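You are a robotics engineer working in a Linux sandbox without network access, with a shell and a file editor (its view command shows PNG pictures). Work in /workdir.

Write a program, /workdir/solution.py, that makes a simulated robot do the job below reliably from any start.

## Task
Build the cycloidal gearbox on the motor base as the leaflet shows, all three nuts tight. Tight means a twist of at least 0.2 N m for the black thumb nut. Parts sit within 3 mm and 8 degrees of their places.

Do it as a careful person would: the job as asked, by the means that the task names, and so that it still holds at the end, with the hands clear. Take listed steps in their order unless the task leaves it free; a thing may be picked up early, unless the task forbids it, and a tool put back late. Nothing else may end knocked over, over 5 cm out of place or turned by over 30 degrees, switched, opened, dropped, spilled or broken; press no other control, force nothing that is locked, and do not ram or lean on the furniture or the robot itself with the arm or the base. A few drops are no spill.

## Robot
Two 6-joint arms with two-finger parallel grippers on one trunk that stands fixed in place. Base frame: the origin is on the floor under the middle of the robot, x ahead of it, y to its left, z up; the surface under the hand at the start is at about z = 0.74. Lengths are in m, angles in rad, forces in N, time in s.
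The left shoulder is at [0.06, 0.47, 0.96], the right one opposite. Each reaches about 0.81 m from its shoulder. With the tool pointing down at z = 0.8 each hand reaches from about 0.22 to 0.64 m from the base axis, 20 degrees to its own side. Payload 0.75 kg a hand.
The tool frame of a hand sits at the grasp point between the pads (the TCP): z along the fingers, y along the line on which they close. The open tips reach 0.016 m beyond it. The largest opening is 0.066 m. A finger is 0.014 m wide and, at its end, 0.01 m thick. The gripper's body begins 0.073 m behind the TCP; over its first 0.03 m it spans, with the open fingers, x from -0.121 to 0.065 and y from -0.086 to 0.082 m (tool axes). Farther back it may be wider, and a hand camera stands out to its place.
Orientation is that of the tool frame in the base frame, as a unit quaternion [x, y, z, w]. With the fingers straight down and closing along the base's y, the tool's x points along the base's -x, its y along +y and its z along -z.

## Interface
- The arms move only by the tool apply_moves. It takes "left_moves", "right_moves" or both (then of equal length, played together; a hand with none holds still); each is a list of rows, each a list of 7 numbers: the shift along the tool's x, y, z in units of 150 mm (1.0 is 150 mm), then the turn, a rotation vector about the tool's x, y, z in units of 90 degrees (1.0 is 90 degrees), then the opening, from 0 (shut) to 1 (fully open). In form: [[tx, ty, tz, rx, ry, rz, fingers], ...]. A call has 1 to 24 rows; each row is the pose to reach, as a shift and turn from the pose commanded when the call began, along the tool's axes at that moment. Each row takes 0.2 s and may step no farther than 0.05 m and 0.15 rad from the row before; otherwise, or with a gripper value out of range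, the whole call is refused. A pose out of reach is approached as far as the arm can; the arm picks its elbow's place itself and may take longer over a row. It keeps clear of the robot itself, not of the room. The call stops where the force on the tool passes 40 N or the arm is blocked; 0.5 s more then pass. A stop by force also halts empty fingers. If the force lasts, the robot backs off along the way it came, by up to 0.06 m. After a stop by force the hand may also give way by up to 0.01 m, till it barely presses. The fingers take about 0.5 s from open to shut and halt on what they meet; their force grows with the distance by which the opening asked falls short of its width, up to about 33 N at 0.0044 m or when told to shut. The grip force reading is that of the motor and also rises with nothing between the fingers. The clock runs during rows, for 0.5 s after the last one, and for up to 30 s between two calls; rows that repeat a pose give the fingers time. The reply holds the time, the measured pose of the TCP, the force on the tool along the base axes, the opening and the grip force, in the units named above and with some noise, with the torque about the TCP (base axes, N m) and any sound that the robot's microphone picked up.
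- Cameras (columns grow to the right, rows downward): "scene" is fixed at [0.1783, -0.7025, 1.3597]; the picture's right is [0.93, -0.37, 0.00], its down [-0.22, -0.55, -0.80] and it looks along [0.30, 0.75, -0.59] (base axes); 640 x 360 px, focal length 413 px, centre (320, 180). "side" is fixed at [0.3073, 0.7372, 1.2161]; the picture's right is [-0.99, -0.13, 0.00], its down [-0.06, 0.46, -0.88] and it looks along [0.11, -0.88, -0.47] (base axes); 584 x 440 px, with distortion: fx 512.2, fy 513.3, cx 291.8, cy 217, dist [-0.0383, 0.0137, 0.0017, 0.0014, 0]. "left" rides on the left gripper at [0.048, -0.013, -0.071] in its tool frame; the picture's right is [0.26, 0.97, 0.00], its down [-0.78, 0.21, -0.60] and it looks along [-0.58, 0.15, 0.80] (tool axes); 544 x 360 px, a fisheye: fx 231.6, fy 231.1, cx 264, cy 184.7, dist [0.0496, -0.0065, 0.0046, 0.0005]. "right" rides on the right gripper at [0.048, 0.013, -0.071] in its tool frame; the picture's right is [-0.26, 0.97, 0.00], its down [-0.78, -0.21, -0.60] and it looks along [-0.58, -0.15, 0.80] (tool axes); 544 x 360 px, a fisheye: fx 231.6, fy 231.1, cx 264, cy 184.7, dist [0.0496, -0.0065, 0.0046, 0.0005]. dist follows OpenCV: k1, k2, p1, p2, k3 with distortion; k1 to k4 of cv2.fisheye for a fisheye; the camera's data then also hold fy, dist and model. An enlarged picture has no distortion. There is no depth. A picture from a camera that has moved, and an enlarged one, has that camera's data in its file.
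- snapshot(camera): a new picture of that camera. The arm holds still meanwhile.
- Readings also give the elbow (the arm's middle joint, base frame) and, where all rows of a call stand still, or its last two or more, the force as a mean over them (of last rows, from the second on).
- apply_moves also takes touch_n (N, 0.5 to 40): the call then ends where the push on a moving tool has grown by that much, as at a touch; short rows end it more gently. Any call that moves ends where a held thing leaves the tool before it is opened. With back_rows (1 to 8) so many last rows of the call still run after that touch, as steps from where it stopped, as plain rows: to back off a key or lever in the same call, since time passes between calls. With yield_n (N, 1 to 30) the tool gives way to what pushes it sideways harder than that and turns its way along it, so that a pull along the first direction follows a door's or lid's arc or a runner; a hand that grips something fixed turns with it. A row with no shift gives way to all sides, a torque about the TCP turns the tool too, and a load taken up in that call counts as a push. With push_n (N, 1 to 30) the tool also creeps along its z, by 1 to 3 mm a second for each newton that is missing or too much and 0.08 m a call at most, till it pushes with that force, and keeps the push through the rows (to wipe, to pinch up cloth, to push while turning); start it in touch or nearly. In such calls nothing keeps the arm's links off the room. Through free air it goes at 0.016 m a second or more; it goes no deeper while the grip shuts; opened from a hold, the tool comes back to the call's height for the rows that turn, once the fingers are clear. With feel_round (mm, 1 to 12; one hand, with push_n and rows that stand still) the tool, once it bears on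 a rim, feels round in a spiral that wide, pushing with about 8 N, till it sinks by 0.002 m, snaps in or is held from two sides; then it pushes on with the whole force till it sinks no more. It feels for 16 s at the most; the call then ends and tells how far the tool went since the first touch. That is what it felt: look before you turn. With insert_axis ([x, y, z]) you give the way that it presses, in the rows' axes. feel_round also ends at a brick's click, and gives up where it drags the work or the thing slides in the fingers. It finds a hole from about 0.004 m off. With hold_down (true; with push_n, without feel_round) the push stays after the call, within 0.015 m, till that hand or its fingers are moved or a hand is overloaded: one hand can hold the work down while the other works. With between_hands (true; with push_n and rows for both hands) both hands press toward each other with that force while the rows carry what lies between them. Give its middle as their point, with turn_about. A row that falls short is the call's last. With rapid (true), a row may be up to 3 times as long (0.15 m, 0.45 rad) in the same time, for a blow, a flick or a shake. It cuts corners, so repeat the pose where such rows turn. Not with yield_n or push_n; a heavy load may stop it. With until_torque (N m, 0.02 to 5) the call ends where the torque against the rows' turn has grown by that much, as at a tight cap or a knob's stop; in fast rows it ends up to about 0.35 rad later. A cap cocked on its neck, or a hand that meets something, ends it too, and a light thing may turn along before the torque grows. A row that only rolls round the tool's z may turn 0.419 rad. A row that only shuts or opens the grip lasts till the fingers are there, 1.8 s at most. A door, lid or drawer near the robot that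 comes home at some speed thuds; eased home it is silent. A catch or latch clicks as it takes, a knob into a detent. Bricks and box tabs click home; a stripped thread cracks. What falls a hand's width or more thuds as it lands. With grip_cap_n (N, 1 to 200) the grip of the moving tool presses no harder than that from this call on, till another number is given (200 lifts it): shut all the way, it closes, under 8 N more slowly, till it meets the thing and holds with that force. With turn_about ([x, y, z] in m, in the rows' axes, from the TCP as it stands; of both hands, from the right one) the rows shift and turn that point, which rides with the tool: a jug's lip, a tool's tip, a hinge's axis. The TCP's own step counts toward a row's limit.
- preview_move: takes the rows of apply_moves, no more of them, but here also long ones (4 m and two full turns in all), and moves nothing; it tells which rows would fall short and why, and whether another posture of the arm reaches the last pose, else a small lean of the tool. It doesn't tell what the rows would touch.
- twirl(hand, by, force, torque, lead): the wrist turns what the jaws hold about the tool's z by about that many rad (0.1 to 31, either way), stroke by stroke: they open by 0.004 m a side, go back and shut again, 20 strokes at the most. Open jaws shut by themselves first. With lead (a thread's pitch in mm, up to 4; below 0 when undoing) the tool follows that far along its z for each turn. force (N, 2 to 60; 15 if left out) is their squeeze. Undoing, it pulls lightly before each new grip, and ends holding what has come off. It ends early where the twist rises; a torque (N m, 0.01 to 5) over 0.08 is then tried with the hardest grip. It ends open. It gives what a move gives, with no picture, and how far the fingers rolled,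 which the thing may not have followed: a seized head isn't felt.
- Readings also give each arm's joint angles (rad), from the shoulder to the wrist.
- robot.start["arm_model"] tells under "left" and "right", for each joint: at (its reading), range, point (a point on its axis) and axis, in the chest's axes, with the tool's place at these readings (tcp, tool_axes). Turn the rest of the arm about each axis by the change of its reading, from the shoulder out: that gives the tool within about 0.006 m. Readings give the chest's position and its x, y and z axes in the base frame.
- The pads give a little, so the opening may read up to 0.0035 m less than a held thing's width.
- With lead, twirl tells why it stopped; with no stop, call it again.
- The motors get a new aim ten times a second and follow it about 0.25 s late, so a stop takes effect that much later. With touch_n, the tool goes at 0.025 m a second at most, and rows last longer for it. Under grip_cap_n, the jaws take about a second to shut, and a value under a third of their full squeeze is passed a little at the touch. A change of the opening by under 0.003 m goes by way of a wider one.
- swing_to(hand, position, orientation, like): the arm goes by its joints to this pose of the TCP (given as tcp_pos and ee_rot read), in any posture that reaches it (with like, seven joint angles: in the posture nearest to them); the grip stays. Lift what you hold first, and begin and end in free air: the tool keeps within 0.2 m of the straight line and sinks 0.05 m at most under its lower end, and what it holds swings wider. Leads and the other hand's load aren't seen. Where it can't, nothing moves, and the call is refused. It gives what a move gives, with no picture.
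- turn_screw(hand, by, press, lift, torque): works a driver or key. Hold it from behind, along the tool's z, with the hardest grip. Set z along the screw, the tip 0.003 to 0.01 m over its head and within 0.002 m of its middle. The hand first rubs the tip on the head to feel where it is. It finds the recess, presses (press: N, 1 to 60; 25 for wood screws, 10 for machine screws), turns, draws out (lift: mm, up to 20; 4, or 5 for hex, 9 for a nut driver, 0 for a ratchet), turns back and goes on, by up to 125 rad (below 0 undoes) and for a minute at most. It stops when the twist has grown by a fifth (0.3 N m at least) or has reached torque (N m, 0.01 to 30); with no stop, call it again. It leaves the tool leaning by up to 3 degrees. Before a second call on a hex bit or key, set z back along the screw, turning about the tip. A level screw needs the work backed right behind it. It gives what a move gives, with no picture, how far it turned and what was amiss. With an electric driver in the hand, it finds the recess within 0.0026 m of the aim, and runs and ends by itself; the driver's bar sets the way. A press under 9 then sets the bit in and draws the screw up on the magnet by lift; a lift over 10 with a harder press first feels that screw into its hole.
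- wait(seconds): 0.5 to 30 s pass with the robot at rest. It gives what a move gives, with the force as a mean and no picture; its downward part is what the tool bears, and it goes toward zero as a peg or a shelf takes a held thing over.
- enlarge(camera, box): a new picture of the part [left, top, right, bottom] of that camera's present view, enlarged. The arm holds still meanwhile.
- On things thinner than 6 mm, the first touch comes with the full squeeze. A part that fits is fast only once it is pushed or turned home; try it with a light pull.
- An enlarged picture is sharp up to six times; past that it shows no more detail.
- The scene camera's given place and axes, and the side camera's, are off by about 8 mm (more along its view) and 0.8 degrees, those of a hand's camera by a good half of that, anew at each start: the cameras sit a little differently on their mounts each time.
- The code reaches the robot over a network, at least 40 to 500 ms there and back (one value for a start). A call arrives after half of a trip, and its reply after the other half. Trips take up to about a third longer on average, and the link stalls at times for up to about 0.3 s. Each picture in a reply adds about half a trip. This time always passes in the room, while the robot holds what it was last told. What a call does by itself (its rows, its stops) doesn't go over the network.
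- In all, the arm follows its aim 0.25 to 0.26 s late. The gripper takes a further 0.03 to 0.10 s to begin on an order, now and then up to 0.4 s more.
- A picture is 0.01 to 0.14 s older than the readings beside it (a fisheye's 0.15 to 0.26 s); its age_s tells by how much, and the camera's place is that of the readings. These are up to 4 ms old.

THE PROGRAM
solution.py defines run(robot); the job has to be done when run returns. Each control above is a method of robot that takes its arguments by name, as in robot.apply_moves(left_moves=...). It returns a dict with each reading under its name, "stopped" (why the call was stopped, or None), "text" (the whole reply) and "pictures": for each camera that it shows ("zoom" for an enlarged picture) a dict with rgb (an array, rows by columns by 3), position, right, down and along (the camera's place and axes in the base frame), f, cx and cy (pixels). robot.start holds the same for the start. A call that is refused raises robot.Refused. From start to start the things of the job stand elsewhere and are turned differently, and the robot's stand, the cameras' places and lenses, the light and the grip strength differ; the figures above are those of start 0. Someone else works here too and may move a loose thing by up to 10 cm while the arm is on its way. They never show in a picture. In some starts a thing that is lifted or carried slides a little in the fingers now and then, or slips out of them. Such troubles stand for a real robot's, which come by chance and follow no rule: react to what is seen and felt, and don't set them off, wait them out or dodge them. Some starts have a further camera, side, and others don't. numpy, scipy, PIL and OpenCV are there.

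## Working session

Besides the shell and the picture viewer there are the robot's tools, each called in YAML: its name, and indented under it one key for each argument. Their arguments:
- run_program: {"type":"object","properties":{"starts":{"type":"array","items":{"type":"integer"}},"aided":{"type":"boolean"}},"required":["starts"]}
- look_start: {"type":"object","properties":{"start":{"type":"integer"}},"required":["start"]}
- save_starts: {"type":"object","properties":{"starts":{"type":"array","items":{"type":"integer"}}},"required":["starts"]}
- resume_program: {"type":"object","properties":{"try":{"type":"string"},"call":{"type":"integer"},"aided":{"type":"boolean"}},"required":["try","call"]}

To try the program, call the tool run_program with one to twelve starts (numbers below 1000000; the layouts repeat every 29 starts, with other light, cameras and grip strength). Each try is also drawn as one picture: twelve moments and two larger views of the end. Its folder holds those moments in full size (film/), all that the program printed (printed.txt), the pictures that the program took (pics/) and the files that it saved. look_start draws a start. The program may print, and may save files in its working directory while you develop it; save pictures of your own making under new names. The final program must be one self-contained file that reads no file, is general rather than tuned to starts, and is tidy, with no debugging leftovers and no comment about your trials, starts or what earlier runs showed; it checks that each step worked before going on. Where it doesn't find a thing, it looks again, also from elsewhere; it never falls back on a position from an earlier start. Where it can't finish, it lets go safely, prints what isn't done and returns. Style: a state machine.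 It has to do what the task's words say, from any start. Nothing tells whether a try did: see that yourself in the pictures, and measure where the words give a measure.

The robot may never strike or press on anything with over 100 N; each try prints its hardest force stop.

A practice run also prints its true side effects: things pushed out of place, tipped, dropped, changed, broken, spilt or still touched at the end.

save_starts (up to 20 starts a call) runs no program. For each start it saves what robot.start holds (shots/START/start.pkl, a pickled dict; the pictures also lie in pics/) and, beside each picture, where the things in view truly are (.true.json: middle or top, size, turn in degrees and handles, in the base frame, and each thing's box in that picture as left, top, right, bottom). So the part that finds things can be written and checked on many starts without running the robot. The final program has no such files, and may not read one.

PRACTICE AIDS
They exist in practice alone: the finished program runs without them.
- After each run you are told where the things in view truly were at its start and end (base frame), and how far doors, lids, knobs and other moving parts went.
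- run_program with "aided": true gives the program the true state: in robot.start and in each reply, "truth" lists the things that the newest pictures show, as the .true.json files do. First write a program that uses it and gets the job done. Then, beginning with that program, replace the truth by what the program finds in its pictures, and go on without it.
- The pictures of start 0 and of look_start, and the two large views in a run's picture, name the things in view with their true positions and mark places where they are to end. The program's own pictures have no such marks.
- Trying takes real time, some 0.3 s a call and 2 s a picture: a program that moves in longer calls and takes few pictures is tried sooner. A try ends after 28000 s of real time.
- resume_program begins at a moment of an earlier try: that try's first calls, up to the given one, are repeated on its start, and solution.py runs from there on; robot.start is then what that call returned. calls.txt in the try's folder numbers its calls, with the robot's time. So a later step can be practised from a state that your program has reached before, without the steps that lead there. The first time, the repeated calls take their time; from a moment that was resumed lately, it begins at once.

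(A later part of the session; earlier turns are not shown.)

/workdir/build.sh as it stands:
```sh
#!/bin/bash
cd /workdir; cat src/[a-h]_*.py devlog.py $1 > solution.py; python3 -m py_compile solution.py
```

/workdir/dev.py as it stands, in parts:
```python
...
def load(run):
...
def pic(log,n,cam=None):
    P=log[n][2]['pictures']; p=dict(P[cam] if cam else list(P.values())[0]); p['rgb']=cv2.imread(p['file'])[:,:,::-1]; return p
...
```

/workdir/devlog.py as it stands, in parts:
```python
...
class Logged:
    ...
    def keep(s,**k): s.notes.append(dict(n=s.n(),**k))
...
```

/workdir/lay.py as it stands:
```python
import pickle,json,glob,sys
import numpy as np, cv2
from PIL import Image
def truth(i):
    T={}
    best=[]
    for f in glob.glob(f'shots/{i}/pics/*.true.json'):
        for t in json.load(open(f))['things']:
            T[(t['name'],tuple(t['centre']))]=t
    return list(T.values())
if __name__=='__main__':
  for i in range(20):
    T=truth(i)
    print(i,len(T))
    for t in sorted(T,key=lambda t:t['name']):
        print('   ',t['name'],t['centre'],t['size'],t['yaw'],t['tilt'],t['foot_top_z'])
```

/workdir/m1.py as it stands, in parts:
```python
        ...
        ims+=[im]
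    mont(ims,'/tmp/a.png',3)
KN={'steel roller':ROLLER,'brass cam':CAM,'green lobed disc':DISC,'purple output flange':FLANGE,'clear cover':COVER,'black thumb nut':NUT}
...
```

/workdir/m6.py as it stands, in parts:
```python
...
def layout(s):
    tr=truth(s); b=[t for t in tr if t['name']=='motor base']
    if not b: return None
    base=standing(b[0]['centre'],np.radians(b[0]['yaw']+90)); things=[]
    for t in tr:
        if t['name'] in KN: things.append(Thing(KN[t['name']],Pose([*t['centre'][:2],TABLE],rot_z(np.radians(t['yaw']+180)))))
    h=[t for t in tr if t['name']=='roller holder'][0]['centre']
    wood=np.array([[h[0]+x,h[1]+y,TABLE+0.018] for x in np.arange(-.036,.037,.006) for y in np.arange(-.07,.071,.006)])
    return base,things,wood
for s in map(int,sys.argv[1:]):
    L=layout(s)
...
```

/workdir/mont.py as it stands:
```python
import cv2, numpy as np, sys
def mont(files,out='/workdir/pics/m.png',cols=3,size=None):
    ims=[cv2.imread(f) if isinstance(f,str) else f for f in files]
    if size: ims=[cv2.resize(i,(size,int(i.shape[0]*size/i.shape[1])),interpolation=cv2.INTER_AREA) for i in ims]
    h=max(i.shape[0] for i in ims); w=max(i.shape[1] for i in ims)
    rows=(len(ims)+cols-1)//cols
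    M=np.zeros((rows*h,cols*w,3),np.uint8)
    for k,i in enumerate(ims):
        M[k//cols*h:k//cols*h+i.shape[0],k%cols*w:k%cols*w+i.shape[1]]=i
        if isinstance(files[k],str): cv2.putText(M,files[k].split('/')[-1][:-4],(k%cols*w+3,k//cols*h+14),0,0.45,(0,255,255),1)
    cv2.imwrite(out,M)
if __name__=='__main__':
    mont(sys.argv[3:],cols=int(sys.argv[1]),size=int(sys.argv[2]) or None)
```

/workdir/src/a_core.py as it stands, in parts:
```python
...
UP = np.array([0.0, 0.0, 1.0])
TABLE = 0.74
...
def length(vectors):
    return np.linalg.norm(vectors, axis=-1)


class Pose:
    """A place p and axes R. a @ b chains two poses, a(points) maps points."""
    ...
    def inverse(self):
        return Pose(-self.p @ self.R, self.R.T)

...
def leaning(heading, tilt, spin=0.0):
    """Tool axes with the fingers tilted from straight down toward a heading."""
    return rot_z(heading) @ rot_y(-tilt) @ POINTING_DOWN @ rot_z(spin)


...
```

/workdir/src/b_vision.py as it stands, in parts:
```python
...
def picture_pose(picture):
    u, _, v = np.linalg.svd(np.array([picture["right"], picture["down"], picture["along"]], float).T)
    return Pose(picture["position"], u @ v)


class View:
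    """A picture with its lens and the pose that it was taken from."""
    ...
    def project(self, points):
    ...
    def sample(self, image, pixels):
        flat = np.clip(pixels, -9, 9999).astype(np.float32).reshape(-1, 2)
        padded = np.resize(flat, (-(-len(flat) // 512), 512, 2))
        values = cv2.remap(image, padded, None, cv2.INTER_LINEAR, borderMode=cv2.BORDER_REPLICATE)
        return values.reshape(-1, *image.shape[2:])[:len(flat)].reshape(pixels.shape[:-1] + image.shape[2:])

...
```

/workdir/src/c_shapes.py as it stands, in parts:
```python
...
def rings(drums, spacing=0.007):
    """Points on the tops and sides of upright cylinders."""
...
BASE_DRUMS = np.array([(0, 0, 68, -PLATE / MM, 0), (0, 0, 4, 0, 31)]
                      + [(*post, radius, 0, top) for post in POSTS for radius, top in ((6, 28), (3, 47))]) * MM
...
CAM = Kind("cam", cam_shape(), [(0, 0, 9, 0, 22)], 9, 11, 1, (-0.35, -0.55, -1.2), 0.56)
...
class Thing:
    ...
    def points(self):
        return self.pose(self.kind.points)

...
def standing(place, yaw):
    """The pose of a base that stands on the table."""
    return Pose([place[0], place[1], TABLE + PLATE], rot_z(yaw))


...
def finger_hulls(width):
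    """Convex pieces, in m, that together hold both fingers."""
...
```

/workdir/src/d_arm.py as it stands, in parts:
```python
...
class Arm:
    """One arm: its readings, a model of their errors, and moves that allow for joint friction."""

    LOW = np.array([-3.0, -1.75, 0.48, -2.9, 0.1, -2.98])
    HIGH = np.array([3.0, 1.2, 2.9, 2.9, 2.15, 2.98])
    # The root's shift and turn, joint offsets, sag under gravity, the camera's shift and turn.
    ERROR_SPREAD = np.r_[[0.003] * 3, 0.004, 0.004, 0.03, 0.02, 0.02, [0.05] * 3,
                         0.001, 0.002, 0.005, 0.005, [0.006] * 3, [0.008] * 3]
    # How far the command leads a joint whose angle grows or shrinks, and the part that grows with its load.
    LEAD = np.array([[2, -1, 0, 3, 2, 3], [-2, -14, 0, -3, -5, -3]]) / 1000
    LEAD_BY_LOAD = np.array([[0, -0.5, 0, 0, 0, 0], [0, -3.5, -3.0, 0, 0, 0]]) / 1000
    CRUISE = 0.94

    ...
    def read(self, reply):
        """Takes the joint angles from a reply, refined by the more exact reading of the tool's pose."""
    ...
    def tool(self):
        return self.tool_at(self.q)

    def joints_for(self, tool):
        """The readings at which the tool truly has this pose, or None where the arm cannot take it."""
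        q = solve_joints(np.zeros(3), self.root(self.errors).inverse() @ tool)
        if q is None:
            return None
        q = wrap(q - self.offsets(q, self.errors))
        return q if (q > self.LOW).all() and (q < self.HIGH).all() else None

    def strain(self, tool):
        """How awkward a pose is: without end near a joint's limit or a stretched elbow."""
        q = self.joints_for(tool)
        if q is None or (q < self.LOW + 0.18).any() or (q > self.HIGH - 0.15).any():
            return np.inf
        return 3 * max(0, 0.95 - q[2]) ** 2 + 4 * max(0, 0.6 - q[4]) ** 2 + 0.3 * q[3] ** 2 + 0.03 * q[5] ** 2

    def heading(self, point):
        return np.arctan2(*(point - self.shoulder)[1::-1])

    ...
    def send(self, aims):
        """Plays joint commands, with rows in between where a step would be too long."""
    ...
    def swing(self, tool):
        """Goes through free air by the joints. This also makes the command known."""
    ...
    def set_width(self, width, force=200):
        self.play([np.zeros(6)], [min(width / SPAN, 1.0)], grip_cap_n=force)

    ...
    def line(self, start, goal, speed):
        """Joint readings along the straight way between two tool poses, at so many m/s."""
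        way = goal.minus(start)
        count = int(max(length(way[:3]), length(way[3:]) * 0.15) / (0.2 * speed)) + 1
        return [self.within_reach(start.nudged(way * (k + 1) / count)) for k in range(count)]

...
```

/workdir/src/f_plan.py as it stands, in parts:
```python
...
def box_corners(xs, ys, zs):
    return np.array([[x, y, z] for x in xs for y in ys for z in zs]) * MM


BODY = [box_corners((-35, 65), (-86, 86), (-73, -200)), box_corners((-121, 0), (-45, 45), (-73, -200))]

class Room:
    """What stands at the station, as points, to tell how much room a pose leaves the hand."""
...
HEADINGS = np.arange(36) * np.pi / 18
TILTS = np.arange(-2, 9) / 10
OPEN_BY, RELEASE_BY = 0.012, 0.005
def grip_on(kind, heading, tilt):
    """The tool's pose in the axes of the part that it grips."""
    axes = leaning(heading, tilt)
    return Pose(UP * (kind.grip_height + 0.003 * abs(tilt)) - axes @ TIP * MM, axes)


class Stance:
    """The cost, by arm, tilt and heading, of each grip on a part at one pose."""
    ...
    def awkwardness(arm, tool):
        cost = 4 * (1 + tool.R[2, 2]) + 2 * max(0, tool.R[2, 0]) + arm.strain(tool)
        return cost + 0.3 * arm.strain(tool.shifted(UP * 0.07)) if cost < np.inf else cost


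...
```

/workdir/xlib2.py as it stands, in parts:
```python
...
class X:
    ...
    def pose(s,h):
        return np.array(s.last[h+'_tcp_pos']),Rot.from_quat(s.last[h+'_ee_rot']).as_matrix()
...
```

```bash
cd /workdir; cat > y2.py <<'EOF'
def main(r):
    a=Arm(r,'left'); cam=View(r.start['pictures']['side'],picture_pose(r.start['pictures']['side']))
    for R,p in ((leaning(0.1,0),[.36,.27,.96]),(leaning(0.1-np.pi/2,0),[.36,.27,.96]),(leaning(0.1+np.pi/2,0),[.36,.27,.96]),(leaning(0.1,0.9),[.46,.27,.98]),(leaning(0.9,1.3),[.40,.45,1.05])):
        try:
            a.swing(Pose(p,R)); a.set_width(0.03)
            u=cam.project(a.tool([-0.02,0,-0.09])); b=np.clip(np.r_[u-170,u+170],0,[584,440,584,440])
            r.enlarge(camera='side',box=[int(x) for x in b]); r.keep(tool=a.tool)
        except Exception as e: print(e)
EOF
cat > src/g_job.py <<'EOF'
class Job:
    def learn(s): pass
EOF
./build.sh y2.py
```

```text
(no output)
```

run_program:
  starts: [0]

```text
start 0: the program ran to its end; ended at 15 s after 15 calls; force stops 0; side effects: none; picture: runs/032_start0/film.png
truly, at the start (base frame, m): brass cam middle [0.54, 0.023, 0.751], turned -177.0 degrees; steel roller middle [0.558, 0.071, 0.758], turned 154.0 degrees; steel roller middle [0.594, -0.047, 0.758], turned -143.0 degrees; steel roller middle [0.372, 0.137, 0.758], turned 85.0 degrees; steel roller middle [0.263, 0.263, 0.758], turned 33.0 degrees; steel roller middle [0.471, 0.227, 0.758], turned -117.0 degrees; steel roller middle [0.456, 0.162, 0.758], turned 78.0 degrees; steel roller middle [0.307, -0.178, 0.758], turned 161.0 degrees; green lobed disc middle [0.571, 0.144, 0.751], turned 97.0 degrees; purple output flange middle [0.585, 0.218, 0.768],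 turned 169.0 degrees; clear cover middle [0.553, -0.266, 0.75], turned -169.0 degrees; black thumb nut middle [0.274, -0.278, 0.748], turned -58.0 degrees; black thumb nut middle [0.232, -0.179, 0.748], turned 15.0 degrees; black thumb nut middle [0.407, -0.147, 0.748], turned 166.0 degrees; roller holder middle [0.29, 0.17, 0.749], turned -90.0 degrees; motor base middle [0.405, -0.02, 0.795], turned -90.0 degrees
truly, at the end (base frame, m): brass cam middle [0.54, 0.023, 0.751], turned -177.0 degrees; steel roller middle [0.558, 0.071, 0.758], turned 154.0 degrees; steel roller middle [0.594, -0.047, 0.758], turned -143.0 degrees; steel roller middle [0.372, 0.137, 0.758], turned 85.0 degrees; steel roller middle [0.263, 0.263, 0.758], turned 33.0 degrees; steel roller middle [0.471, 0.227, 0.758], turned -117.0 degrees; steel roller middle [0.456, 0.162, 0.758], turned 78.0 degrees; steel roller middle [0.307, -0.178, 0.758], turned 161.0 degrees; green lobed disc middle [0.571, 0.144, 0.751], turned 97.0 degrees; purple output flange middle [0.585, 0.218, 0.768], turned 169.0 degrees; clear cover middle [0.553, -0.266, 0.75], turned -169.0 degrees; black thumb nut middle [0.274, -0.278, 0.748], turned -58.0 degrees; black thumb nut middle [0.232, -0.179, 0.748], turned 15.0 degrees; black thumb nut middle [0.407, -0.147, 0.748], turned 166.0 degrees; gripper finger middle [0.495, 0.425, 0.781], turned -90.0 degrees; orange fingertip middle [0.385, 0.43, 0.753], turned -90.0 degrees
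calls 15 real 24 s
```

```bash
cd /workdir; cat > m9.py <<'EOF'
from dev import *
log,notes=load(32); ims=[]
for n in notes:
    p=pic(log,n['n']); v=View(p,picture_pose(p)); tool=n['tool']; e=tool.inverse()(v.pose.p); print(e)
    # rectify on the tool plane that faces the camera
    k=int(np.argmax(abs(e[:2])))
    a=np.arange(-.15,.15,.0005); z=np.arange(-.26,.04,.0005)
    A,Z=np.meshgrid(a,z); P=np.stack([A*(k==1),A*(k==0),Z],-1)
    im=v.sample(v.rgb,v.project(tool(P))); im=(255*(im[:,:,::-1]/255.)**0.5).astype(np.uint8).copy()
    for t in np.arange(-.14,.15,.02):
        x=int((t+.15)/.0005); cv2.line(im,(x,0),(x,600),(0,255,255) if abs(t)<1e-6 else (0,120,120),1); cv2.putText(im,'%d'%round(t*1e3),(x-10,595),0,.3,(0,0,255))
    for t in np.arange(-.24,.04,.02):
        y=int((t+.26)/.0005); cv2.line(im,(0,y),(600,y),(0,255,255) if abs(t)<1e-6 else (0,120,120),1); cv2.putText(im,'%d'%round(t*1e3),(0,y),0,.3,(0,0,255))
    cv2.putText(im,'xy'[1-k]+str(e.round(2)),(40,15),0,.5,(0,0,255)); ims.append(im)
mont(ims,'/tmp/a.png',3)
EOF
python3 m9.py
```

```text
[ 0.0127  0.4762 -0.2573]
[ 0.4758 -0.0118 -0.2569]
[-0.4749  0.0133 -0.2577]
[-0.1213  0.4857 -0.2294]
[-0.2084  0.2594  0.1131]
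```

View /tmp/a.png

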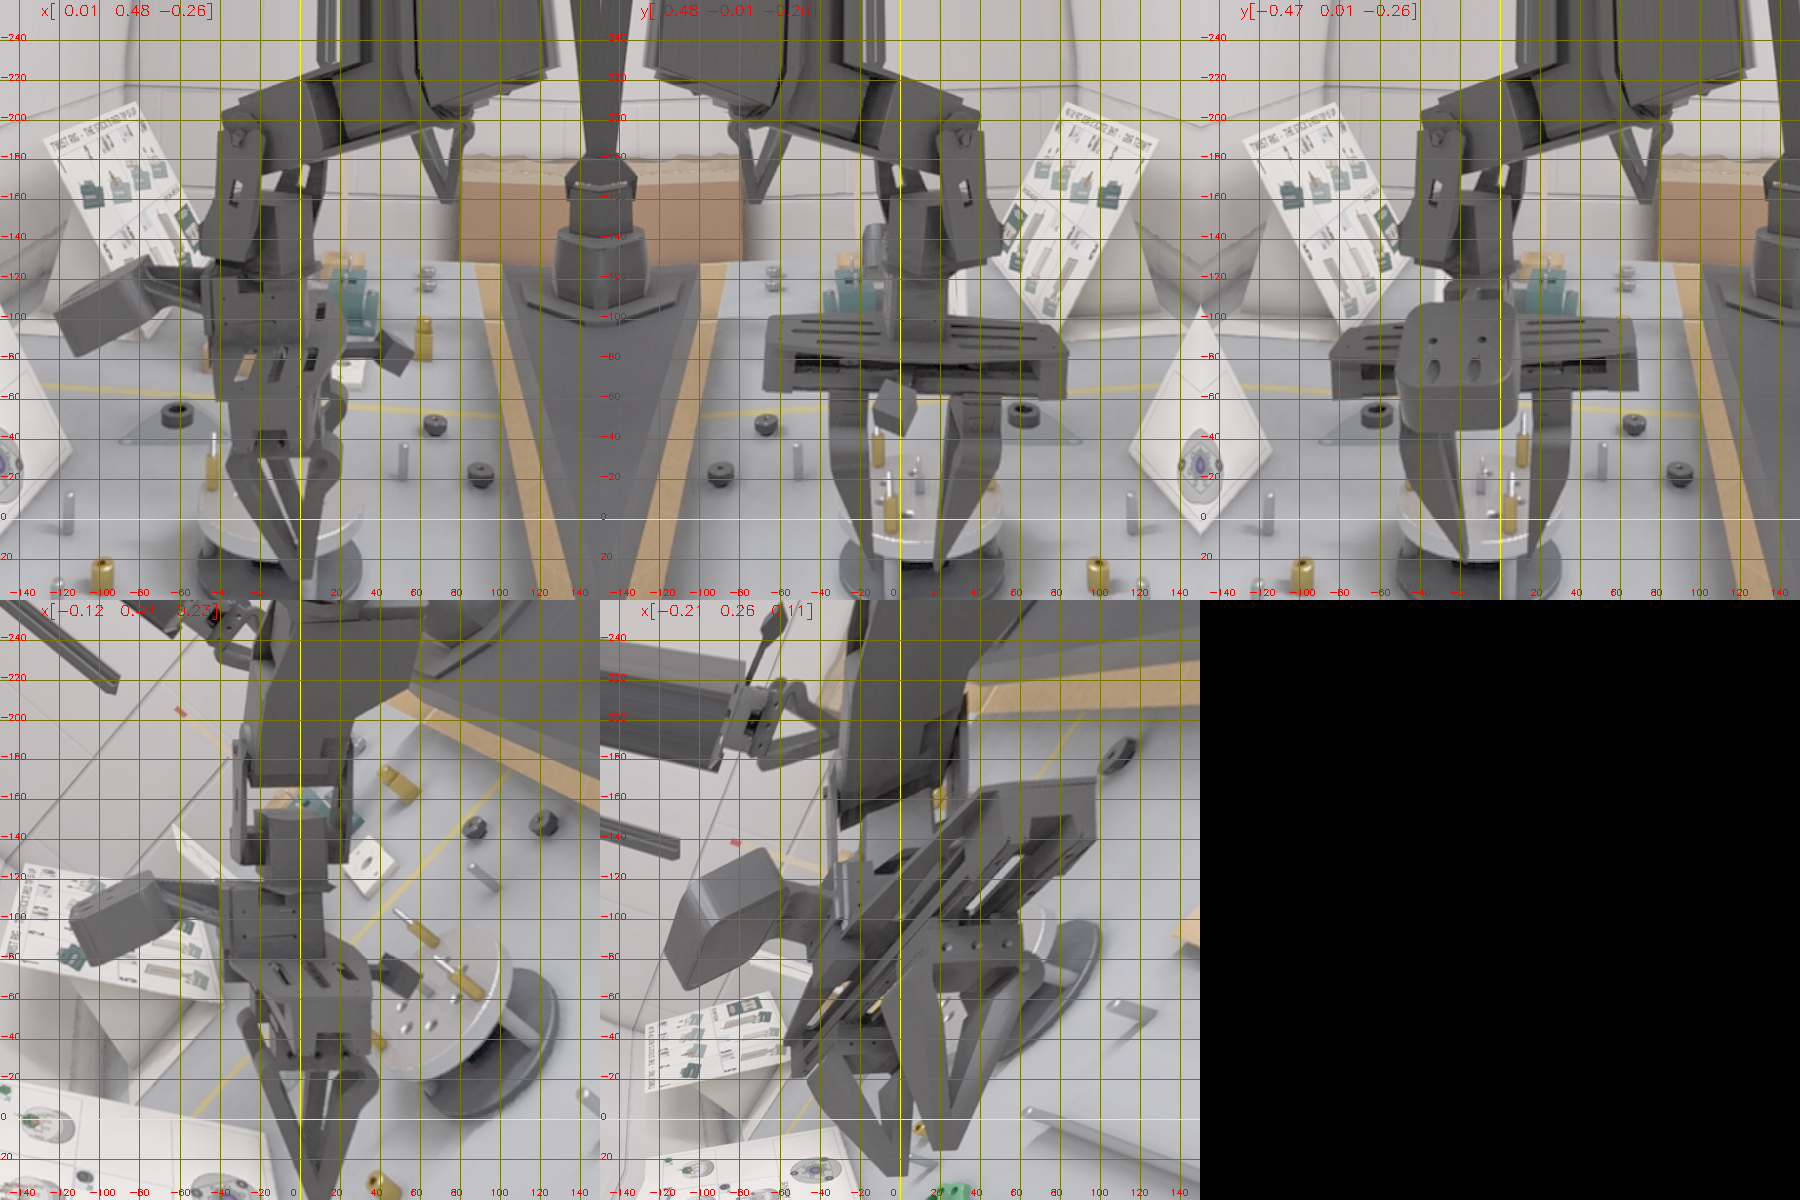

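```bash
cd /workdir; cat > y2.py <<'EOF'
def main(r):
    a=Arm(r,'left'); a.swing(Pose([.6,.25,.92],leaning(-0.4,0.7))); q=a.aim.copy()
    for e in (0.7,0.6,0.5,0.45,0.4,0.35,0.3,0.25,0.35,0.5,0.7):
        t=q.copy(); t[1]=q[1]+(q[2]-e)/2; t[2]=e; t[4]=q[4]+(q[2]-e)/2
        a.send([t,t,t]); print(e,(a.q-t).round(3),r.log[-1][2]['text'][:0],r.log[-1][2]['t'], [l for l in r.log[-1][2]['text'].split('\n') if 'short' in l or 'reach' in l])
EOF
./build.sh y2.py
```

```text
(no output)
```

run_program:
  starts: [0]

```text
start 0: the program ran to its end; ended at 16 s after 12 calls; force stops 0; side effects: none; picture: runs/033_start0/film.png
truly, at the start (base frame, m): brass cam middle [0.54, 0.023, 0.751], turned -177.0 degrees; steel roller middle [0.558, 0.071, 0.758], turned 154.0 degrees; steel roller middle [0.594, -0.047, 0.758], turned -143.0 degrees; steel roller middle [0.372, 0.137, 0.758], turned 85.0 degrees; steel roller middle [0.263, 0.263, 0.758], turned 33.0 degrees; steel roller middle [0.471, 0.227, 0.758], turned -117.0 degrees; steel roller middle [0.456, 0.162, 0.758], turned 78.0 degrees; steel roller middle [0.307, -0.178, 0.758], turned 161.0 degrees; green lobed disc middle [0.571, 0.144, 0.751], turned 97.0 degrees; purple output flange middle [0.585, 0.218, 0.768], turned 169.0 degrees; clear cover middle [0.553, -0.266, 0.75], turned -169.0 degrees; black thumb nut middle [0.274, -0.278, 0.748], turned -58.0 degrees; black thumb nut middle [0.232, -0.179, 0.748], turned 15.0 degrees; black thumb nut middle [0.407, -0.147, 0.748], turned 166.0 degrees; roller holder middle [0.29, 0.17, 0.749], turned -90.0 degrees; motor base middle [0.405, -0.02, 0.795], turned -90.0 degrees
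truly, at the end (base frame, m): brass cam middle [0.54, 0.023, 0.751], turned -177.0 degrees; steel roller middle [0.558, 0.071, 0.758], turned 154.0 degrees; steel roller middle [0.594, -0.047, 0.758], turned -143.0 degrees; steel roller middle [0.372, 0.137, 0.758], turned 85.0 degrees; steel roller middle [0.263, 0.263, 0.758], turned 33.0 degrees; steel roller middle [0.471, 0.227, 0.758], turned -117.0 degrees; steel roller middle [0.456, 0.162, 0.758], turned 78.0 degrees; steel roller middle [0.307, -0.178, 0.758], turned 161.0 degrees; green lobed disc middle [0.571, 0.144, 0.751], turned 97.0 degrees; purple output flange middle [0.585, 0.218, 0.768], turned 169.0 degrees; clear cover middle [0.553, -0.266, 0.75], turned -169.0 degrees; black thumb nut middle [0.274, -0.278, 0.748], turned -58.0 degrees; black thumb nut middle [0.232, -0.179, 0.748], turned 15.0 degrees; black thumb nut middle [0.407, -0.147, 0.748], turned 166.0 degrees; leaflet middle [0.748, 0.025, 0.873], turned -94.0 degrees; gripper finger middle [0.495, 0.369, 0.781], turned -90.0 degrees
0.7 [-0.002  0.016  0.003  0.005 -0.001 -0.005]  3.9 []
0.6 [-0.001  0.014  0.009  0.005 -0.004 -0.006]  5.1 []
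0.5 [-0.002  0.015  0.004  0.007 -0.001 -0.007]  6.3 []
0.45 [-0.001  0.011  0.012  0.002 -0.001  0.   ]  7.5 []
0.4 [-0.001  0.017  0.001  0.002  0.004  0.002]  8.7 []
0.35 [-0.001 -0.002  0.036  0.002 -0.012  0.003]  9.9 []
0.3 [-0.001  0.004  0.026  0.002 -0.009  0.003]  11.1 []
0.25 [-0.001  0.013  0.01   0.002  0.008  0.002]  12.3 []
0.35 [-0.001  0.055 -0.025  0.002  0.019  0.002]  13.5 []
0.5 [0.    0.051 0.001 0.    0.003 0.006]  14.7 []
0.7 [-0.     0.05   0.005  0.006  0.009 -0.001]  15.9 []
calls 12 real 18 s
```

```bash
cd /workdir; python3 - <<'EOF'
p='src/f_plan.py'; s=open(p).read()
s=s.replace('''BODY = [box_corners((-35, 65), (-86, 86), (-73, -200)), box_corners((-121, 0), (-45, 45), (-73, -200))]''',
'''# The fingers' rail, the camera, the housing opposite it, and the wrist.
BODY = [box_corners((-38, 34), (-86, 86), (-68, -105)), box_corners((25, 68), (-28, 28), (-62, -97)),
        box_corners((-121, -30), (-34, 34), (-73, -135)), box_corners((-42, 42), (-36, 36), (-100, -240))]''')
s=s.replace('TILTS = np.arange(-2, 9) / 10','TILTS = np.arange(-2, 11) / 10').replace('< 0.19]','< 0.23]')
open(p,'w').write(s)
p='src/d_arm.py'; s=open(p).read()
s=s.replace('-1.75, 0.48,','-1.75, 0.32,').replace('(q < self.LOW + 0.18).any() or (q > self.HIGH - 0.15).any()','(q < self.LOW + 0.14).any() or (q > self.HIGH - 0.14).any()')
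open(p,'w').write(s)
p='m6.py'; s=open(p).read()
s=s.replace('''    if not b: return None
    base=standing(b[0]['centre'],np.radians(b[0]['yaw']+90)); things=[]''','''    if not b: b=[dict(centre={1:(.505,.03),6:(.455,.03),17:(.455,-.02),19:(.505,-.02)}[s],yaw=-90)]
    base=standing(b[0]['centre'],np.radians(b[0]['yaw']+90)); things=[]''').replace('''h=[t for t in tr if t['name']=='roller holder'][0]['centre']''','''h=([t['centre'] for t in tr if t['name']=='roller holder']+[base.p+[-.115,.19,0]])[0]''')
open(p,'w').write(s)
EOF
cat > src/g_job.py <<'EOF'
class Job:
    def learn(s): pass
EOF
(python3 m6.py 0 2 3 4 5 6 7 8 9 > /tmp/o1 2>&1 &  python3 m6.py 10 11 12 13 14 15 16 18  > /tmp/o2 2>&1; wait); cat /tmp/o1 /tmp/o2; python3 -c "
from lay import *
for s in (1,17,19): print(s,[(t['name'][-6:],t['centre'][:2]) for t in truth(s)])"
```

```text
0 [ 0.405 -0.02 ] caL0.5/5.0(6)>R0.1/0.3 roR0.0/0.0 roL0.1/0.1 roL0.1/0.2 roL0.2/0.3 roL0.3/0.5 roL0.0/0.6 roR0.6/1.8 diL0.2/1.2 flL0.2/0.3 coR0.1/0.2 nuR0.0/0.2 nuR0.2/0.3 nuR0.2/0.4 t58
2 [0.455 0.03 ] caL0.2/0.6 roL0.1/0.1 roL0.1/0.1 roL0.0/0.2 roR0.2/0.4 roL0.3/0.5 roR0.2/0.6 roL0.6/3.5 diL0.1/1.0 flL0.6/1.6 coR0.3/0.7 nuL0.0/0.0 nuR0.1/0.2 nuR0.8/3.4 t36
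3 [ 0.455 -0.02 ] caR0.2/0.6 roR0.1/0.1 roR0.1/0.2 roL0.2/0.2 roR0.2/0.3 roL0.2/0.4 roL0.1/0.6 roL0.3/0.9 diL0.5/4.5 flL0.4/0.8 coR0.6/2.3 nuR0.0/0.0 nuR0.3/0.5 nuR0.4/0.7 t39
4 [0.455 0.03 ] caL0.2/2.8(inf)>L0.2/0.5 roL0.1/0.1 roL0.0/0.2 roR0.2/0.4 roL0.2/0.4 roR0.6/2.5 roL0.8/4.1 roL0.8/4.5 diL0.1/0.9 flL0.2/0.3 coR0.3/0.8 nuL0.1/0.1 nuR0.1/0.5 nuR0.5/1.4 t48
5 [ 0.455 -0.07 ] caL0.1/3.9(25)>R0.1/0.5 roR0.0/0.0 roR0.1/0.1 roR0.0/0.1 roR0.2/0.4 roL0.4/0.9 roL0.3/0.8 roL0.3/1.0 diL0.5/2.9 flR0.5/1.4 coR0.1/0.1 nuR0.1/0.2 nuR0.3/0.5 nuR0.0/0.6 t63
6 [0.455 0.03 ] caL0.8/755.0(inf)>L0.1/0.8 roL0.1/0.1 roL0.1/0.1 roL0.0/0.2 roL0.2/0.2 roL0.2/0.4 roR0.2/0.5 roL0.4/1.7 diL0.2/5.1 flL0.2/0.3 coR0.3/0.8 nuL0.1/0.2 nuL0.3/0.6 nuR0.1/1.3 t67
7 [0.455 0.03 ] caL0.1/0.8 roL0.1/0.1 roL0.1/0.1 roL0.0/0.2 roL0.2/0.2 roL0.2/0.4 roR0.2/0.5 roL0.3/0.9 diL0.1/0.9 flL0.2/0.4 coR0.3/1.0 nuL0.4/0.7 nuR0.5/1.1 nuR0.1/1.8 t50
8 [ 0.455 -0.07 ] caL0.2/2.8(inf)>R0.0/0.4 roR0.0/0.0 roR0.1/0.1 roL0.4/0.8 roL0.4/0.9 roL0.3/1.0 roL0.5/1.5 roR0.2/inf diR0.0/0.7 flL0.8/4.7 coR0.0/0.3 nuR0.0/0.1 nuR0.1/0.2 nuR0.2/0.3 t63
9 [ 0.455 -0.07 ] caR0.5/8105.2 roR0.0/0.1 roR0.1/0.1 roL0.4/0.9 roL0.3/1.0 roL0.4/1.1 roL0.6/3.4 roL0.8/4.1 diL0.5/2.6 flR0.3/0.6 coR0.1/0.2 nuR0.2/0.3 nuL0.3/0.4 nuR0.0/0.4 t55
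10 [0.455 0.03 ] caL0.1/0.8 roL0.1/0.1 roL0.0/0.4 roL0.0/0.4 roL0.1/0.2 roL0.5/1.3 roL0.5/1.6 roL0.2/3.6 diR0.6/4.7(5)>L0.1/0.9 flR0.3/0.7 coR0.4/1.0 nuR0.1/0.2 nuL0.2/0.2 nuR0.6/2.0 t49
11 [ 0.405 -0.02 ] caL0.2/0.5 roR0.0/0.0 roL0.1/0.1 roR0.1/0.1 roL0.0/0.2 roL0.2/0.3 roL0.2/0.4 roL0.4/0.9 diL0.2/1.1 flR0.6/1.7 coR0.1/0.1 nuL0.0/0.0 nuR0.0/0.1 nuR0.2/0.3 t51
12 [0.405 0.08 ] caL0.4/1.5 roL0.0/0.1 roL0.0/0.1 roL0.0/0.2 roL0.1/0.2 roL0.0/0.4 roL0.2/1.9 roL0.2/2.4 diL0.1/0.8 flL0.1/1.5 coR0.4/0.9 nuR0.2/0.2 nuR0.7/2.6 nuR0.6/2.8 t43
13 [ 0.455 -0.12 ] caR0.1/0.6 roR0.0/0.0 roR0.2/0.2 roL0.6/2.3 roR0.7/2.4 roL0.5/2.7 roR0.4/3.3 roL0.7/5.4(6)>R0.3/0.9 diL0.3/4.6(11)>R0.3/2.2 flR0.0/0.0 coR0.0/0.1 nuR0.0/0.1 nuR0.0/0.1 nuR0.3/0.5 t56
14 [0.455 0.03 ] caL0.2/0.5 roL0.1/0.1 roL0.2/0.4 roL0.0/0.4 roR0.2/0.4 roL0.0/0.5 roL0.8/4.0 roL1.0/11.0(14)>R0.3/0.7 diL0.3/1.4 flL0.4/1.3 coR0.3/0.7 nuL0.0/0.1 nuR0.1/0.2 nuR0.8/39.6 t73
15 [0.505 0.08 ] caL0.2/0.9 roL0.0/0.1 roL0.1/0.1 roL0.3/0.4 roL0.2/0.4 roL0.0/0.9 roL0.9/4.9 roL0.6/1294.6 diR0.2/inf flL0.2/0.2 coR0.7/3.0 nuL0.0/0.1 nuL0.6/1.5 nuR0.6/4.4 t71
16 [ 0.455 -0.07 ] caR0.0/0.3 roR0.0/0.1 roL0.4/0.9 roL0.3/1.1 roL0.4/1.2 roR0.5/1.3 roL0.5/1.9 roR0.6/2852.0 diL0.5/2.7 flL0.5/1.1 coR0.1/0.1 nuR0.0/0.0 nuR0.1/0.2 nuR0.2/0.3 t63
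18 [ 0.455 -0.07 ] caR0.2/0.8 roR0.0/0.0 roR0.0/0.0 roR0.1/0.1 roR0.0/0.1 roR0.3/0.8 roL0.3/1.1 roR0.7/3211.3 diL0.5/2.9 flR0.4/0.7 coR0.1/0.1 nuR0.1/0.2 nuR0.2/0.3 nuR0.0/0.8 t52
1 [('ss cam', [0.395, 0.187]), ('roller', [0.421, 0.047]), ('roller', [0.349, -0.094]), ('roller', [0.511, -0.057]), ('roller', [0.272, -0.18]), ('roller', [0.5, 0.144]), ('roller', [0.335, -0.139]), ('roller', [0.366, 0.145]), ('d disc', [0.498, 0.023]), ('flange', [0.627, -0.075]), (' cover', [0.596, -0.332]), ('mb nut', [0.565, -0.21]), ('mb nut', [0.461, -0.323]), ('mb nut', [0.343, -0.329]), ('holder', [0.34, 0.02]), ('gertip', [0.435, 0.22])]
17 [('ss cam', [0.474, -0.117]), ('roller', [0.291, 0.011]), ('roller', [0.534, 0.07]), ('roller', [0.471, 0.14]), ('roller', [0.379, 0.088]), ('roller', [0.292, 0.29]), ('roller', [0.304, -0.039]), ('roller', [0.566, -0.066]), ('d disc', [0.395, 0.155]), ('flange', [0.53, 0.003]), (' cover', [0.541, -0.249]), ('mb nut', [0.309, -0.138]), ('mb nut', [0.396, -0.218]), ('mb nut', [0.318, -0.243]), (' scale', [0.514, -0.44]), ('holder', [0.272, 0.208])]
19 [('ss cam', [0.327, 0.202]), ('roller', [0.31, 0.136]), ('roller', [0.396, 0.232]), ('roller', [0.368, -0.069]), ('roller', [0.629, -0.102]), ('roller', [0.449, 0.228]), ('roller', [0.64, 0.152]), ('roller', [0.51, 0.22]), ('d disc', [0.701, 0.146]), ('flange', [0.496, 0.138]), (' cover', [0.7, -0.299]), ('mb nut', [0.538, -0.184]), ('mb nut', [0.319, 0.012]), ('mb nut', [0.365, -0.29]), ('holder', [0.39, 0.12]), ('gertip', [0.485, 0.32])]
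```

```bash
cd /workdir; python3 - <<'EOF'
s=open('m6.py').read(); open('m6lib.py','w').write(s[:s.index('for s in map')])
EOF
cat > n1.py <<'EOF'
from m6lib import *
def gaps(room,tool,width):
    pieces=[*finger_hulls(width),*BODY]; out=[]
    for pc in pieces:
        E=ConvexHull(pc).equations; out.append(min((tool.inverse()(room.points)@E[:,:3].T+E[:,3]).max(1).min(),(tool(pc)[:,2]-TABLE).min()+0.004))
    return np.array(out)*1e3
for s,p in ((6,(.577,.021)),(8,(.642,-.014)),(9,None),(14,(.567,-.014)),(15,(.607,.075)),(15,(.672,.081)),(16,(.593,-.045)),(18,(.601,-.026))):
    base,loose,wood=layout(s)
    t=min(loose,key=lambda t:length(t.pose.p[:2]-p)) if p else [t for t in loose if t.kind is CAM][0]
    print('start',s,t.kind.name,t.pose.p[:2],'rel',(t.pose.p-base.p)[:2],'near',[(o.kind.name,(o.pose.p-t.pose.p)[:2].round(3).tolist()) for o in loose if o is not t and length(o.pose.p-t.pose.p)<0.1])
    for label,others in (('all',[o.points() for o in loose if o is not t]),('base only',[])):
        room=Room(base.p,np.concatenate([base(rings(BASE_DRUMS)),wood]+others)); S=Stance(arms,room,t,OPEN_BY)
        for a in range(2):
            r,c=np.unravel_index(S.costs[a].argmin(),S.costs[a].shape); tool=t.pose@grip_on(t.kind,HEADINGS[c],TILTS[r])
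            if np.isfinite(S.costs[a,r,c]): print('   ',label,arms[a].name,'cost %.1f awk %.1f'%(S.costs[a,r,c],S.awkwardness(arms[a],tool)),'tilt',TILTS[r],'head %.0f radial %.0f'%(np.degrees(np.arctan2(tool.R[1,2],tool.R[0,2])),np.degrees(arms[a].heading(t.pose.p))),arms[a].joints_for(tool).round(2),gaps(room,tool,t.kind.grip_width+OPEN_BY).round())
EOF
python3 n1.py
```

```text
start 6 cam [0.577 0.021] rel [ 0.122 -0.009] near []
    all left cost 750.6 awk 1.8 tilt 0.8 head -57 radial -41 [-0.64  1.02  1.13 -0.85  0.34  1.07] [13. 34. -0. -9. -9.  1.  9.  5.]
    base only left cost 750.6 awk 1.8 tilt 0.8 head -57 radial -41 [-0.64  1.02  1.13 -0.85  0.34  1.07] [13. 38. -0. -9. -9.  1.  9.  5.]
start 8 roller [ 0.642 -0.014] rel [0.187 0.056] near [('roller', [-0.051, 0.077]), ('flange', [-0.071, -0.016])]
start 9 cam [ 0.567 -0.035] rel [0.112 0.035] near []
    all right cost 8103.6 awk 0.5 tilt 0.5 head 39 radial 41 [ 0.71  1.05  0.92 -0.03  0.68  0.05] [  4. -11.  14.   9. -17. -10.  38.  -2.]
    base only right cost 8103.6 awk 0.5 tilt 0.5 head 39 radial 41 [ 0.71  1.05  0.92 -0.03  0.68  0.05] [  4. -11.  14.   9. -17. -10.  38.  -2.]
start 14 nut [ 0.567 -0.014] rel [ 0.112 -0.044] near []
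    all right cost 21.1 awk 1.1 tilt 0.7 head 62 radial 42 [ 0.65  1.05  1.01  0.59  0.5  -0.88] [ 7.  7. 10. 40. -2. 15. 27. 35.]
    all left cost 8104.9 awk 1.8 tilt 0.8 head -38 radial -44 [-0.79  1.06  1.05  0.37  0.25 -0.45] [ 10.   2.   3. -10. -18.  -6.   6.  -6.]
    base only right cost 21.1 awk 1.1 tilt 0.7 head 62 radial 42 [ 0.65  1.05  1.01  0.59  0.5  -0.88] [ 7.  7. 10. 40. -2. 26. 27. 35.]
    base only left cost 8104.9 awk 1.8 tilt 0.8 head -38 radial -44 [-0.79  1.06  1.05  0.37  0.25 -0.45] [ 10.   2.   3. -10. -18.  -6.   6.  -6.]
start 15 roller [0.607 0.075] rel [ 0.102 -0.005] near [('disc', [0.065, 0.006])]
    all left cost 249.0 awk 1.2 tilt 0.7 head -64 radial -36 [-0.51  1.03  1.   -0.68  0.63  1.07] [26. 37. -5. -7. -0. -0.  7. 19.]
    base only left cost 249.0 awk 1.2 tilt 0.7 head -64 radial -36 [-0.51  1.03  1.   -0.68  0.63  1.07] [26. 37. -5. -7. -0. -0.  7. 19.]
start 15 disc [0.672 0.081] rel [0.167 0.001] near [('roller', [-0.065, -0.006])]
start 16 roller [ 0.593 -0.045] rel [0.138 0.025] near []
    all right cost 2850.5 awk 0.7 tilt 0.6 head 33 radial 39 [ 0.69  1.02  0.96 -0.12  0.57  0.2 ] [ 14.   3.  27.  21. -12. -11.  48.  -1.]
    base only right cost 2850.5 awk 0.7 tilt 0.6 head 33 radial 39 [ 0.69  1.02  0.96 -0.12  0.57  0.2 ] [ 14.   3.  27.  21. -12. -11.  48.  -1.]
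start 18 roller [ 0.601 -0.026] rel [0.146 0.044] near [('flange', [0.01, -0.096])]
    all right cost 3209.0 awk 1.0 tilt 0.7 head 47 radial 39 [ 0.66  1.06  0.94  0.24  0.46 -0.34] [ 17.   5.  21.  26.  -9. -12.  46.  -5.]
    base only right cost 3209.0 awk 1.0 tilt 0.7 head 47 radial 39 [ 0.66  1.06  0.94  0.24  0.46 -0.34] [ 17.   5.  26.  30.  -9. -12.  46.  -5.]
```

```bash
cd /workdir; python3 - <<'EOF'
p='src/d_arm.py'; s=open(p).read()
s=s.replace('HIGH = np.array([3.0, 1.2, 2.9, 2.9, 2.15, 2.98])','HIGH = np.array([3.0, 1.215, 2.9, 2.9, 2.15, 2.98])\n    MARGIN = np.array([0.14, 0.025, 0.14, 0.14, 0.1, 0.14])')
s=s.replace('(q < self.LOW + 0.14).any() or (q > self.HIGH - 0.14).any()','(q < self.LOW + self.MARGIN).any() or (q > self.HIGH - self.MARGIN).any()')
s=s.replace('''        return 3 * max(0, 0.95 - q[2]) ** 2 + 4 * max(0, 0.6 - q[4]) ** 2 + 0.3 * q[3] ** 2 + 0.03 * q[5] ** 2''',
'''        excess = np.array([q[1] - 1.05, 0.95 - q[2], abs(q[3]), 0.6 - q[4], abs(q[5])])
        return np.maximum(excess, 0) ** 2 @ [30, 3, 0.3, 4, 0.03]''')
open(p,'w').write(s)
EOF
python3 n1.py | grep -v "base only"
```

```text
start 6 cam [0.577 0.021] rel [ 0.122 -0.009] near []
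    all right cost 314.8 awk 1.4 tilt 0.7 head 53 radial 44 [ 0.72  1.15  0.79  0.26  0.53 -0.39] [ 2. -5. 13. 43. -7.  7. 17. 11.]
    all left cost 77.0 awk 1.6 tilt 0.7 head -77 radial -41 [-0.57  1.16  0.78 -0.68  0.79  1.16] [13. 19.  8.  8. -5. 13. 20. 25.]
start 8 roller [ 0.642 -0.014] rel [0.187 0.056] near [('roller', [-0.051, 0.077]), ('flange', [-0.071, -0.016])]
    all right cost 89.0 awk 2.5 tilt 0.9 head 48 radial 38 [ 0.61  1.17  0.81  0.58  0.32 -0.69] [ 3. -5. 26. 34.  2.  8. 40. 11.]
start 9 cam [ 0.567 -0.035] rel [0.112 0.035] near []
    all right cost 1131.9 awk 2.2 tilt 0.8 head 89 radial 41 [ 0.51  1.18  0.78  0.89  0.93 -1.51] [  4.   2.  13.   9. -10.  -2.  13.  11.]
    all left cost 70.8 awk 1.4 tilt 0.7 head -51 radial -45 [-0.76  1.16  0.78 -0.17  0.52  0.25] [13. 30.  2.  0. -4. -4. 24. 22.]
start 14 nut [ 0.567 -0.014] rel [ 0.112 -0.044] near []
    all right cost 1.4 awk 1.2 tilt 0.6 head 72 radial 42 [ 0.63  1.15  0.76  0.49  0.79 -0.9 ] [11.  8. 11. 44.  9. 23. 28. 44.]
    all left cost 8104.2 awk 1.1 tilt 0.7 head -48 radial -44 [-0.74  1.09  0.93 -0.15  0.43  0.2 ] [ 10.  13.  -1.  -9. -18. -16.  17.  -7.]
start 15 roller [0.607 0.075] rel [ 0.102 -0.005] near [('disc', [0.065, 0.006])]
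    all left cost 17.2 awk 2.3 tilt 0.8 head -84 radial -36 [-0.43  1.19  0.72 -0.86  0.96  1.45] [25. 39.  1. -1. -0. 16. 21. 36.]
start 15 disc [0.672 0.081] rel [0.167 0.001] near [('roller', [-0.065, -0.006])]
    all left cost 694.3 awk 2.1 tilt 0.8 head -49 radial -32 [-0.49  1.19  0.76 -0.57  0.5   0.77] [16. 40. 10.  5. -9. 27. 42. 23.]
start 16 roller [ 0.593 -0.045] rel [0.138 0.025] near []
    all right cost 19.7 awk 2.2 tilt 0.8 head 83 radial 39 [ 0.49  1.18  0.74  0.85  0.9  -1.4 ] [24. 29. 26. 51. -2. 34. 34. 37.]
    all left cost 215.5 awk 2.5 tilt 0.9 head -47 radial -44 [-0.75  1.16  0.82 -0.21  0.26  0.24] [26. 27. 12. 13. -7. -6. 31.  9.]
start 18 roller [ 0.601 -0.026] rel [0.146 0.044] near [('flange', [0.01, -0.096])]
    all right cost 334.2 awk 1.0 tilt 0.6 head 47 radial 39 [ 0.66  1.12  0.77  0.15  0.67 -0.25] [19. 11. 22. 26. -3. -8. 58. -5.]
    all left cost 3.2 awk 3.1 tilt 1.0 head -63 radial -43 [-0.63  1.18  0.86 -1.2   0.42  1.44] [26. 39. 26. 39.  9. 18. 48. 51.]
```

```bash
cd /workdir; cat > y2.py <<'EOF'
def main(r):
    a=Arm(r,'right'); b=Arm(r,'left'); b.swing(Pose([0.1,0.15,1.3],leaning(-1.5,1.2))); cam=View(r.start['pictures']['side'],picture_pose(r.start['pictures']['side']))
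    c=np.array([.42,0.0,1.0]); d=cam.pose.p-c; d/=length(d); h=np.cross(d,UP); h/=length(h); dn=np.cross(d,h); dn*=-np.sign(dn[2])
    for k,(R,w) in enumerate(((np.c_[np.cross(d,dn),d,dn],.03),(np.c_[-d,np.cross(dn,-d),dn],.03),(np.c_[-d,np.cross(dn,-d),dn],.066),(np.c_[dn,np.cross(d,dn),d],.03),(np.c_[dn,np.cross(d,dn),d],.066))):
        try:
            t=Pose(c+R[:,2]*0.07,R)
            for _ in range(1): a.swing(t)
            a.set_width(w)
            u=cam.project(a.tool([-0.01,0,-0.07])); bx=np.clip(np.r_[u-85,u+85],0,[584,440,584,440])
            r.enlarge(camera='side',box=[int(x) for x in bx]); r.keep(tool=a.tool,w=a.width)
        except Exception as e: print(k,e)
EOF
./build.sh y2.py
```

```text
(no output)
```

run_program:
  starts: [0]

```text
start 0: the program ran to its end; ended at 9 s after 12 calls; force stops 0; side effects: none; picture: runs/034_start0/film.png
truly, at the start (base frame, m): brass cam middle [0.54, 0.023, 0.751], turned -177.0 degrees; steel roller middle [0.558, 0.071, 0.758], turned 154.0 degrees; steel roller middle [0.594, -0.047, 0.758], turned -143.0 degrees; steel roller middle [0.372, 0.137, 0.758], turned 85.0 degrees; steel roller middle [0.263, 0.263, 0.758], turned 33.0 degrees; steel roller middle [0.471, 0.227, 0.758], turned -117.0 degrees; steel roller middle [0.456, 0.162, 0.758], turned 78.0 degrees; steel roller middle [0.307, -0.178, 0.758], turned 161.0 degrees; green lobed disc middle [0.571, 0.144, 0.751], turned 97.0 degrees; purple output flange middle [0.585, 0.218, 0.768], turned 169.0 degrees; clear cover middle [0.553, -0.266, 0.75], turned -169.0 degrees; black thumb nut middle [0.274, -0.278, 0.748], turned -58.0 degrees; black thumb nut middle [0.232, -0.179, 0.748], turned 15.0 degrees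; black thumb nut middle [0.407, -0.147, 0.748], turned 166.0 degrees; roller holder middle [0.29, 0.17, 0.749], turned -90.0 degrees; motor base middle [0.405, -0.02, 0.795], turned -90.0 degrees
truly, at the end (base frame, m): brass cam middle [0.54, 0.023, 0.751], turned -177.0 degrees; steel roller middle [0.558, 0.071, 0.758], turned 154.0 degrees; steel roller middle [0.594, -0.047, 0.758], turned -143.0 degrees; steel roller middle [0.372, 0.137, 0.758], turned 85.0 degrees; steel roller middle [0.263, 0.263, 0.758], turned 33.0 degrees; steel roller middle [0.471, 0.227, 0.758], turned -117.0 degrees; steel roller middle [0.456, 0.162, 0.758], turned 78.0 degrees; steel roller middle [0.307, -0.178, 0.758], turned 161.0 degrees; green lobed disc middle [0.571, 0.144, 0.751], turned 97.0 degrees; purple output flange middle [0.585, 0.218, 0.768], turned 169.0 degrees; clear cover middle [0.553, -0.266, 0.75], turned -169.0 degrees; black thumb nut middle [0.274, -0.278, 0.748], turned -58.0 degrees; black thumb nut middle [0.232, -0.179, 0.748], turned 15.0 degrees; black thumb nut middle [0.407, -0.147, 0.748], turned 166.0 degrees; motor base middle [0.405, -0.02, 0.795], turned -90.0 degrees; roller holder middle [0.29, 0.17, 0.749], turned -90.0 degrees
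3 it found no way there; nothing moved
4 it found no way there; nothing moved
calls 12 real 15 s
```

```bash
cd /workdir; cat > m9.py <<'EOF'
from dev import *
log,notes=load(34); ims=[]
for n in notes:
    p=pic(log,n['n']); v=View(p,picture_pose(p)); tool=n['tool']; e=tool.inverse()(v.pose.p); print(e)
    k=int(np.argmax(abs(e))); st=.00033
    a=np.arange(-.13,.10,st); z=np.arange(-.17,.04,st) if k<2 else np.arange(-.105,.105,st)
    if k==0: a=np.arange(-.115,.115,st)
    A,Z=np.meshgrid(a,z); P=np.stack([[0*A,A,Z],[A,0*A,Z],[A,Z,0*A-0.08]][k],-1)
    im=v.sample(v.rgb,v.project(tool(P))); im=(255*(im[:,:,::-1]/255.)**0.5).astype(np.uint8).copy()
    for t in np.arange(-.2,.15,.02):
        x=int((t-a[0])/st); cv2.line(im,(x,0),(x,900),(0,255,255) if abs(t)<1e-6 else (0,120,120),1); cv2.putText(im,'%d'%round(t*1e3),(x-10,630),0,.3,(0,0,255))
        y=int((t-z[0])/st); cv2.line(im,(0,y),(900,y),(0,255,255) if abs(t)<1e-6 else (0,120,120),1); cv2.putText(im,'%d'%round(t*1e3),(0,y),0,.3,(0,0,255))
    cv2.putText(im,str(e.round(2)),(40,15),0,.5,(0,0,255)); ims.append(im)
mont(ims,'/tmp/a.png',3)
EOF
python3 m9.py
```

```text
[ 0.0016  0.7785 -0.0934]
[-0.7793  0.0036 -0.0953]
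[-0.7791  0.0043 -0.0941]
```

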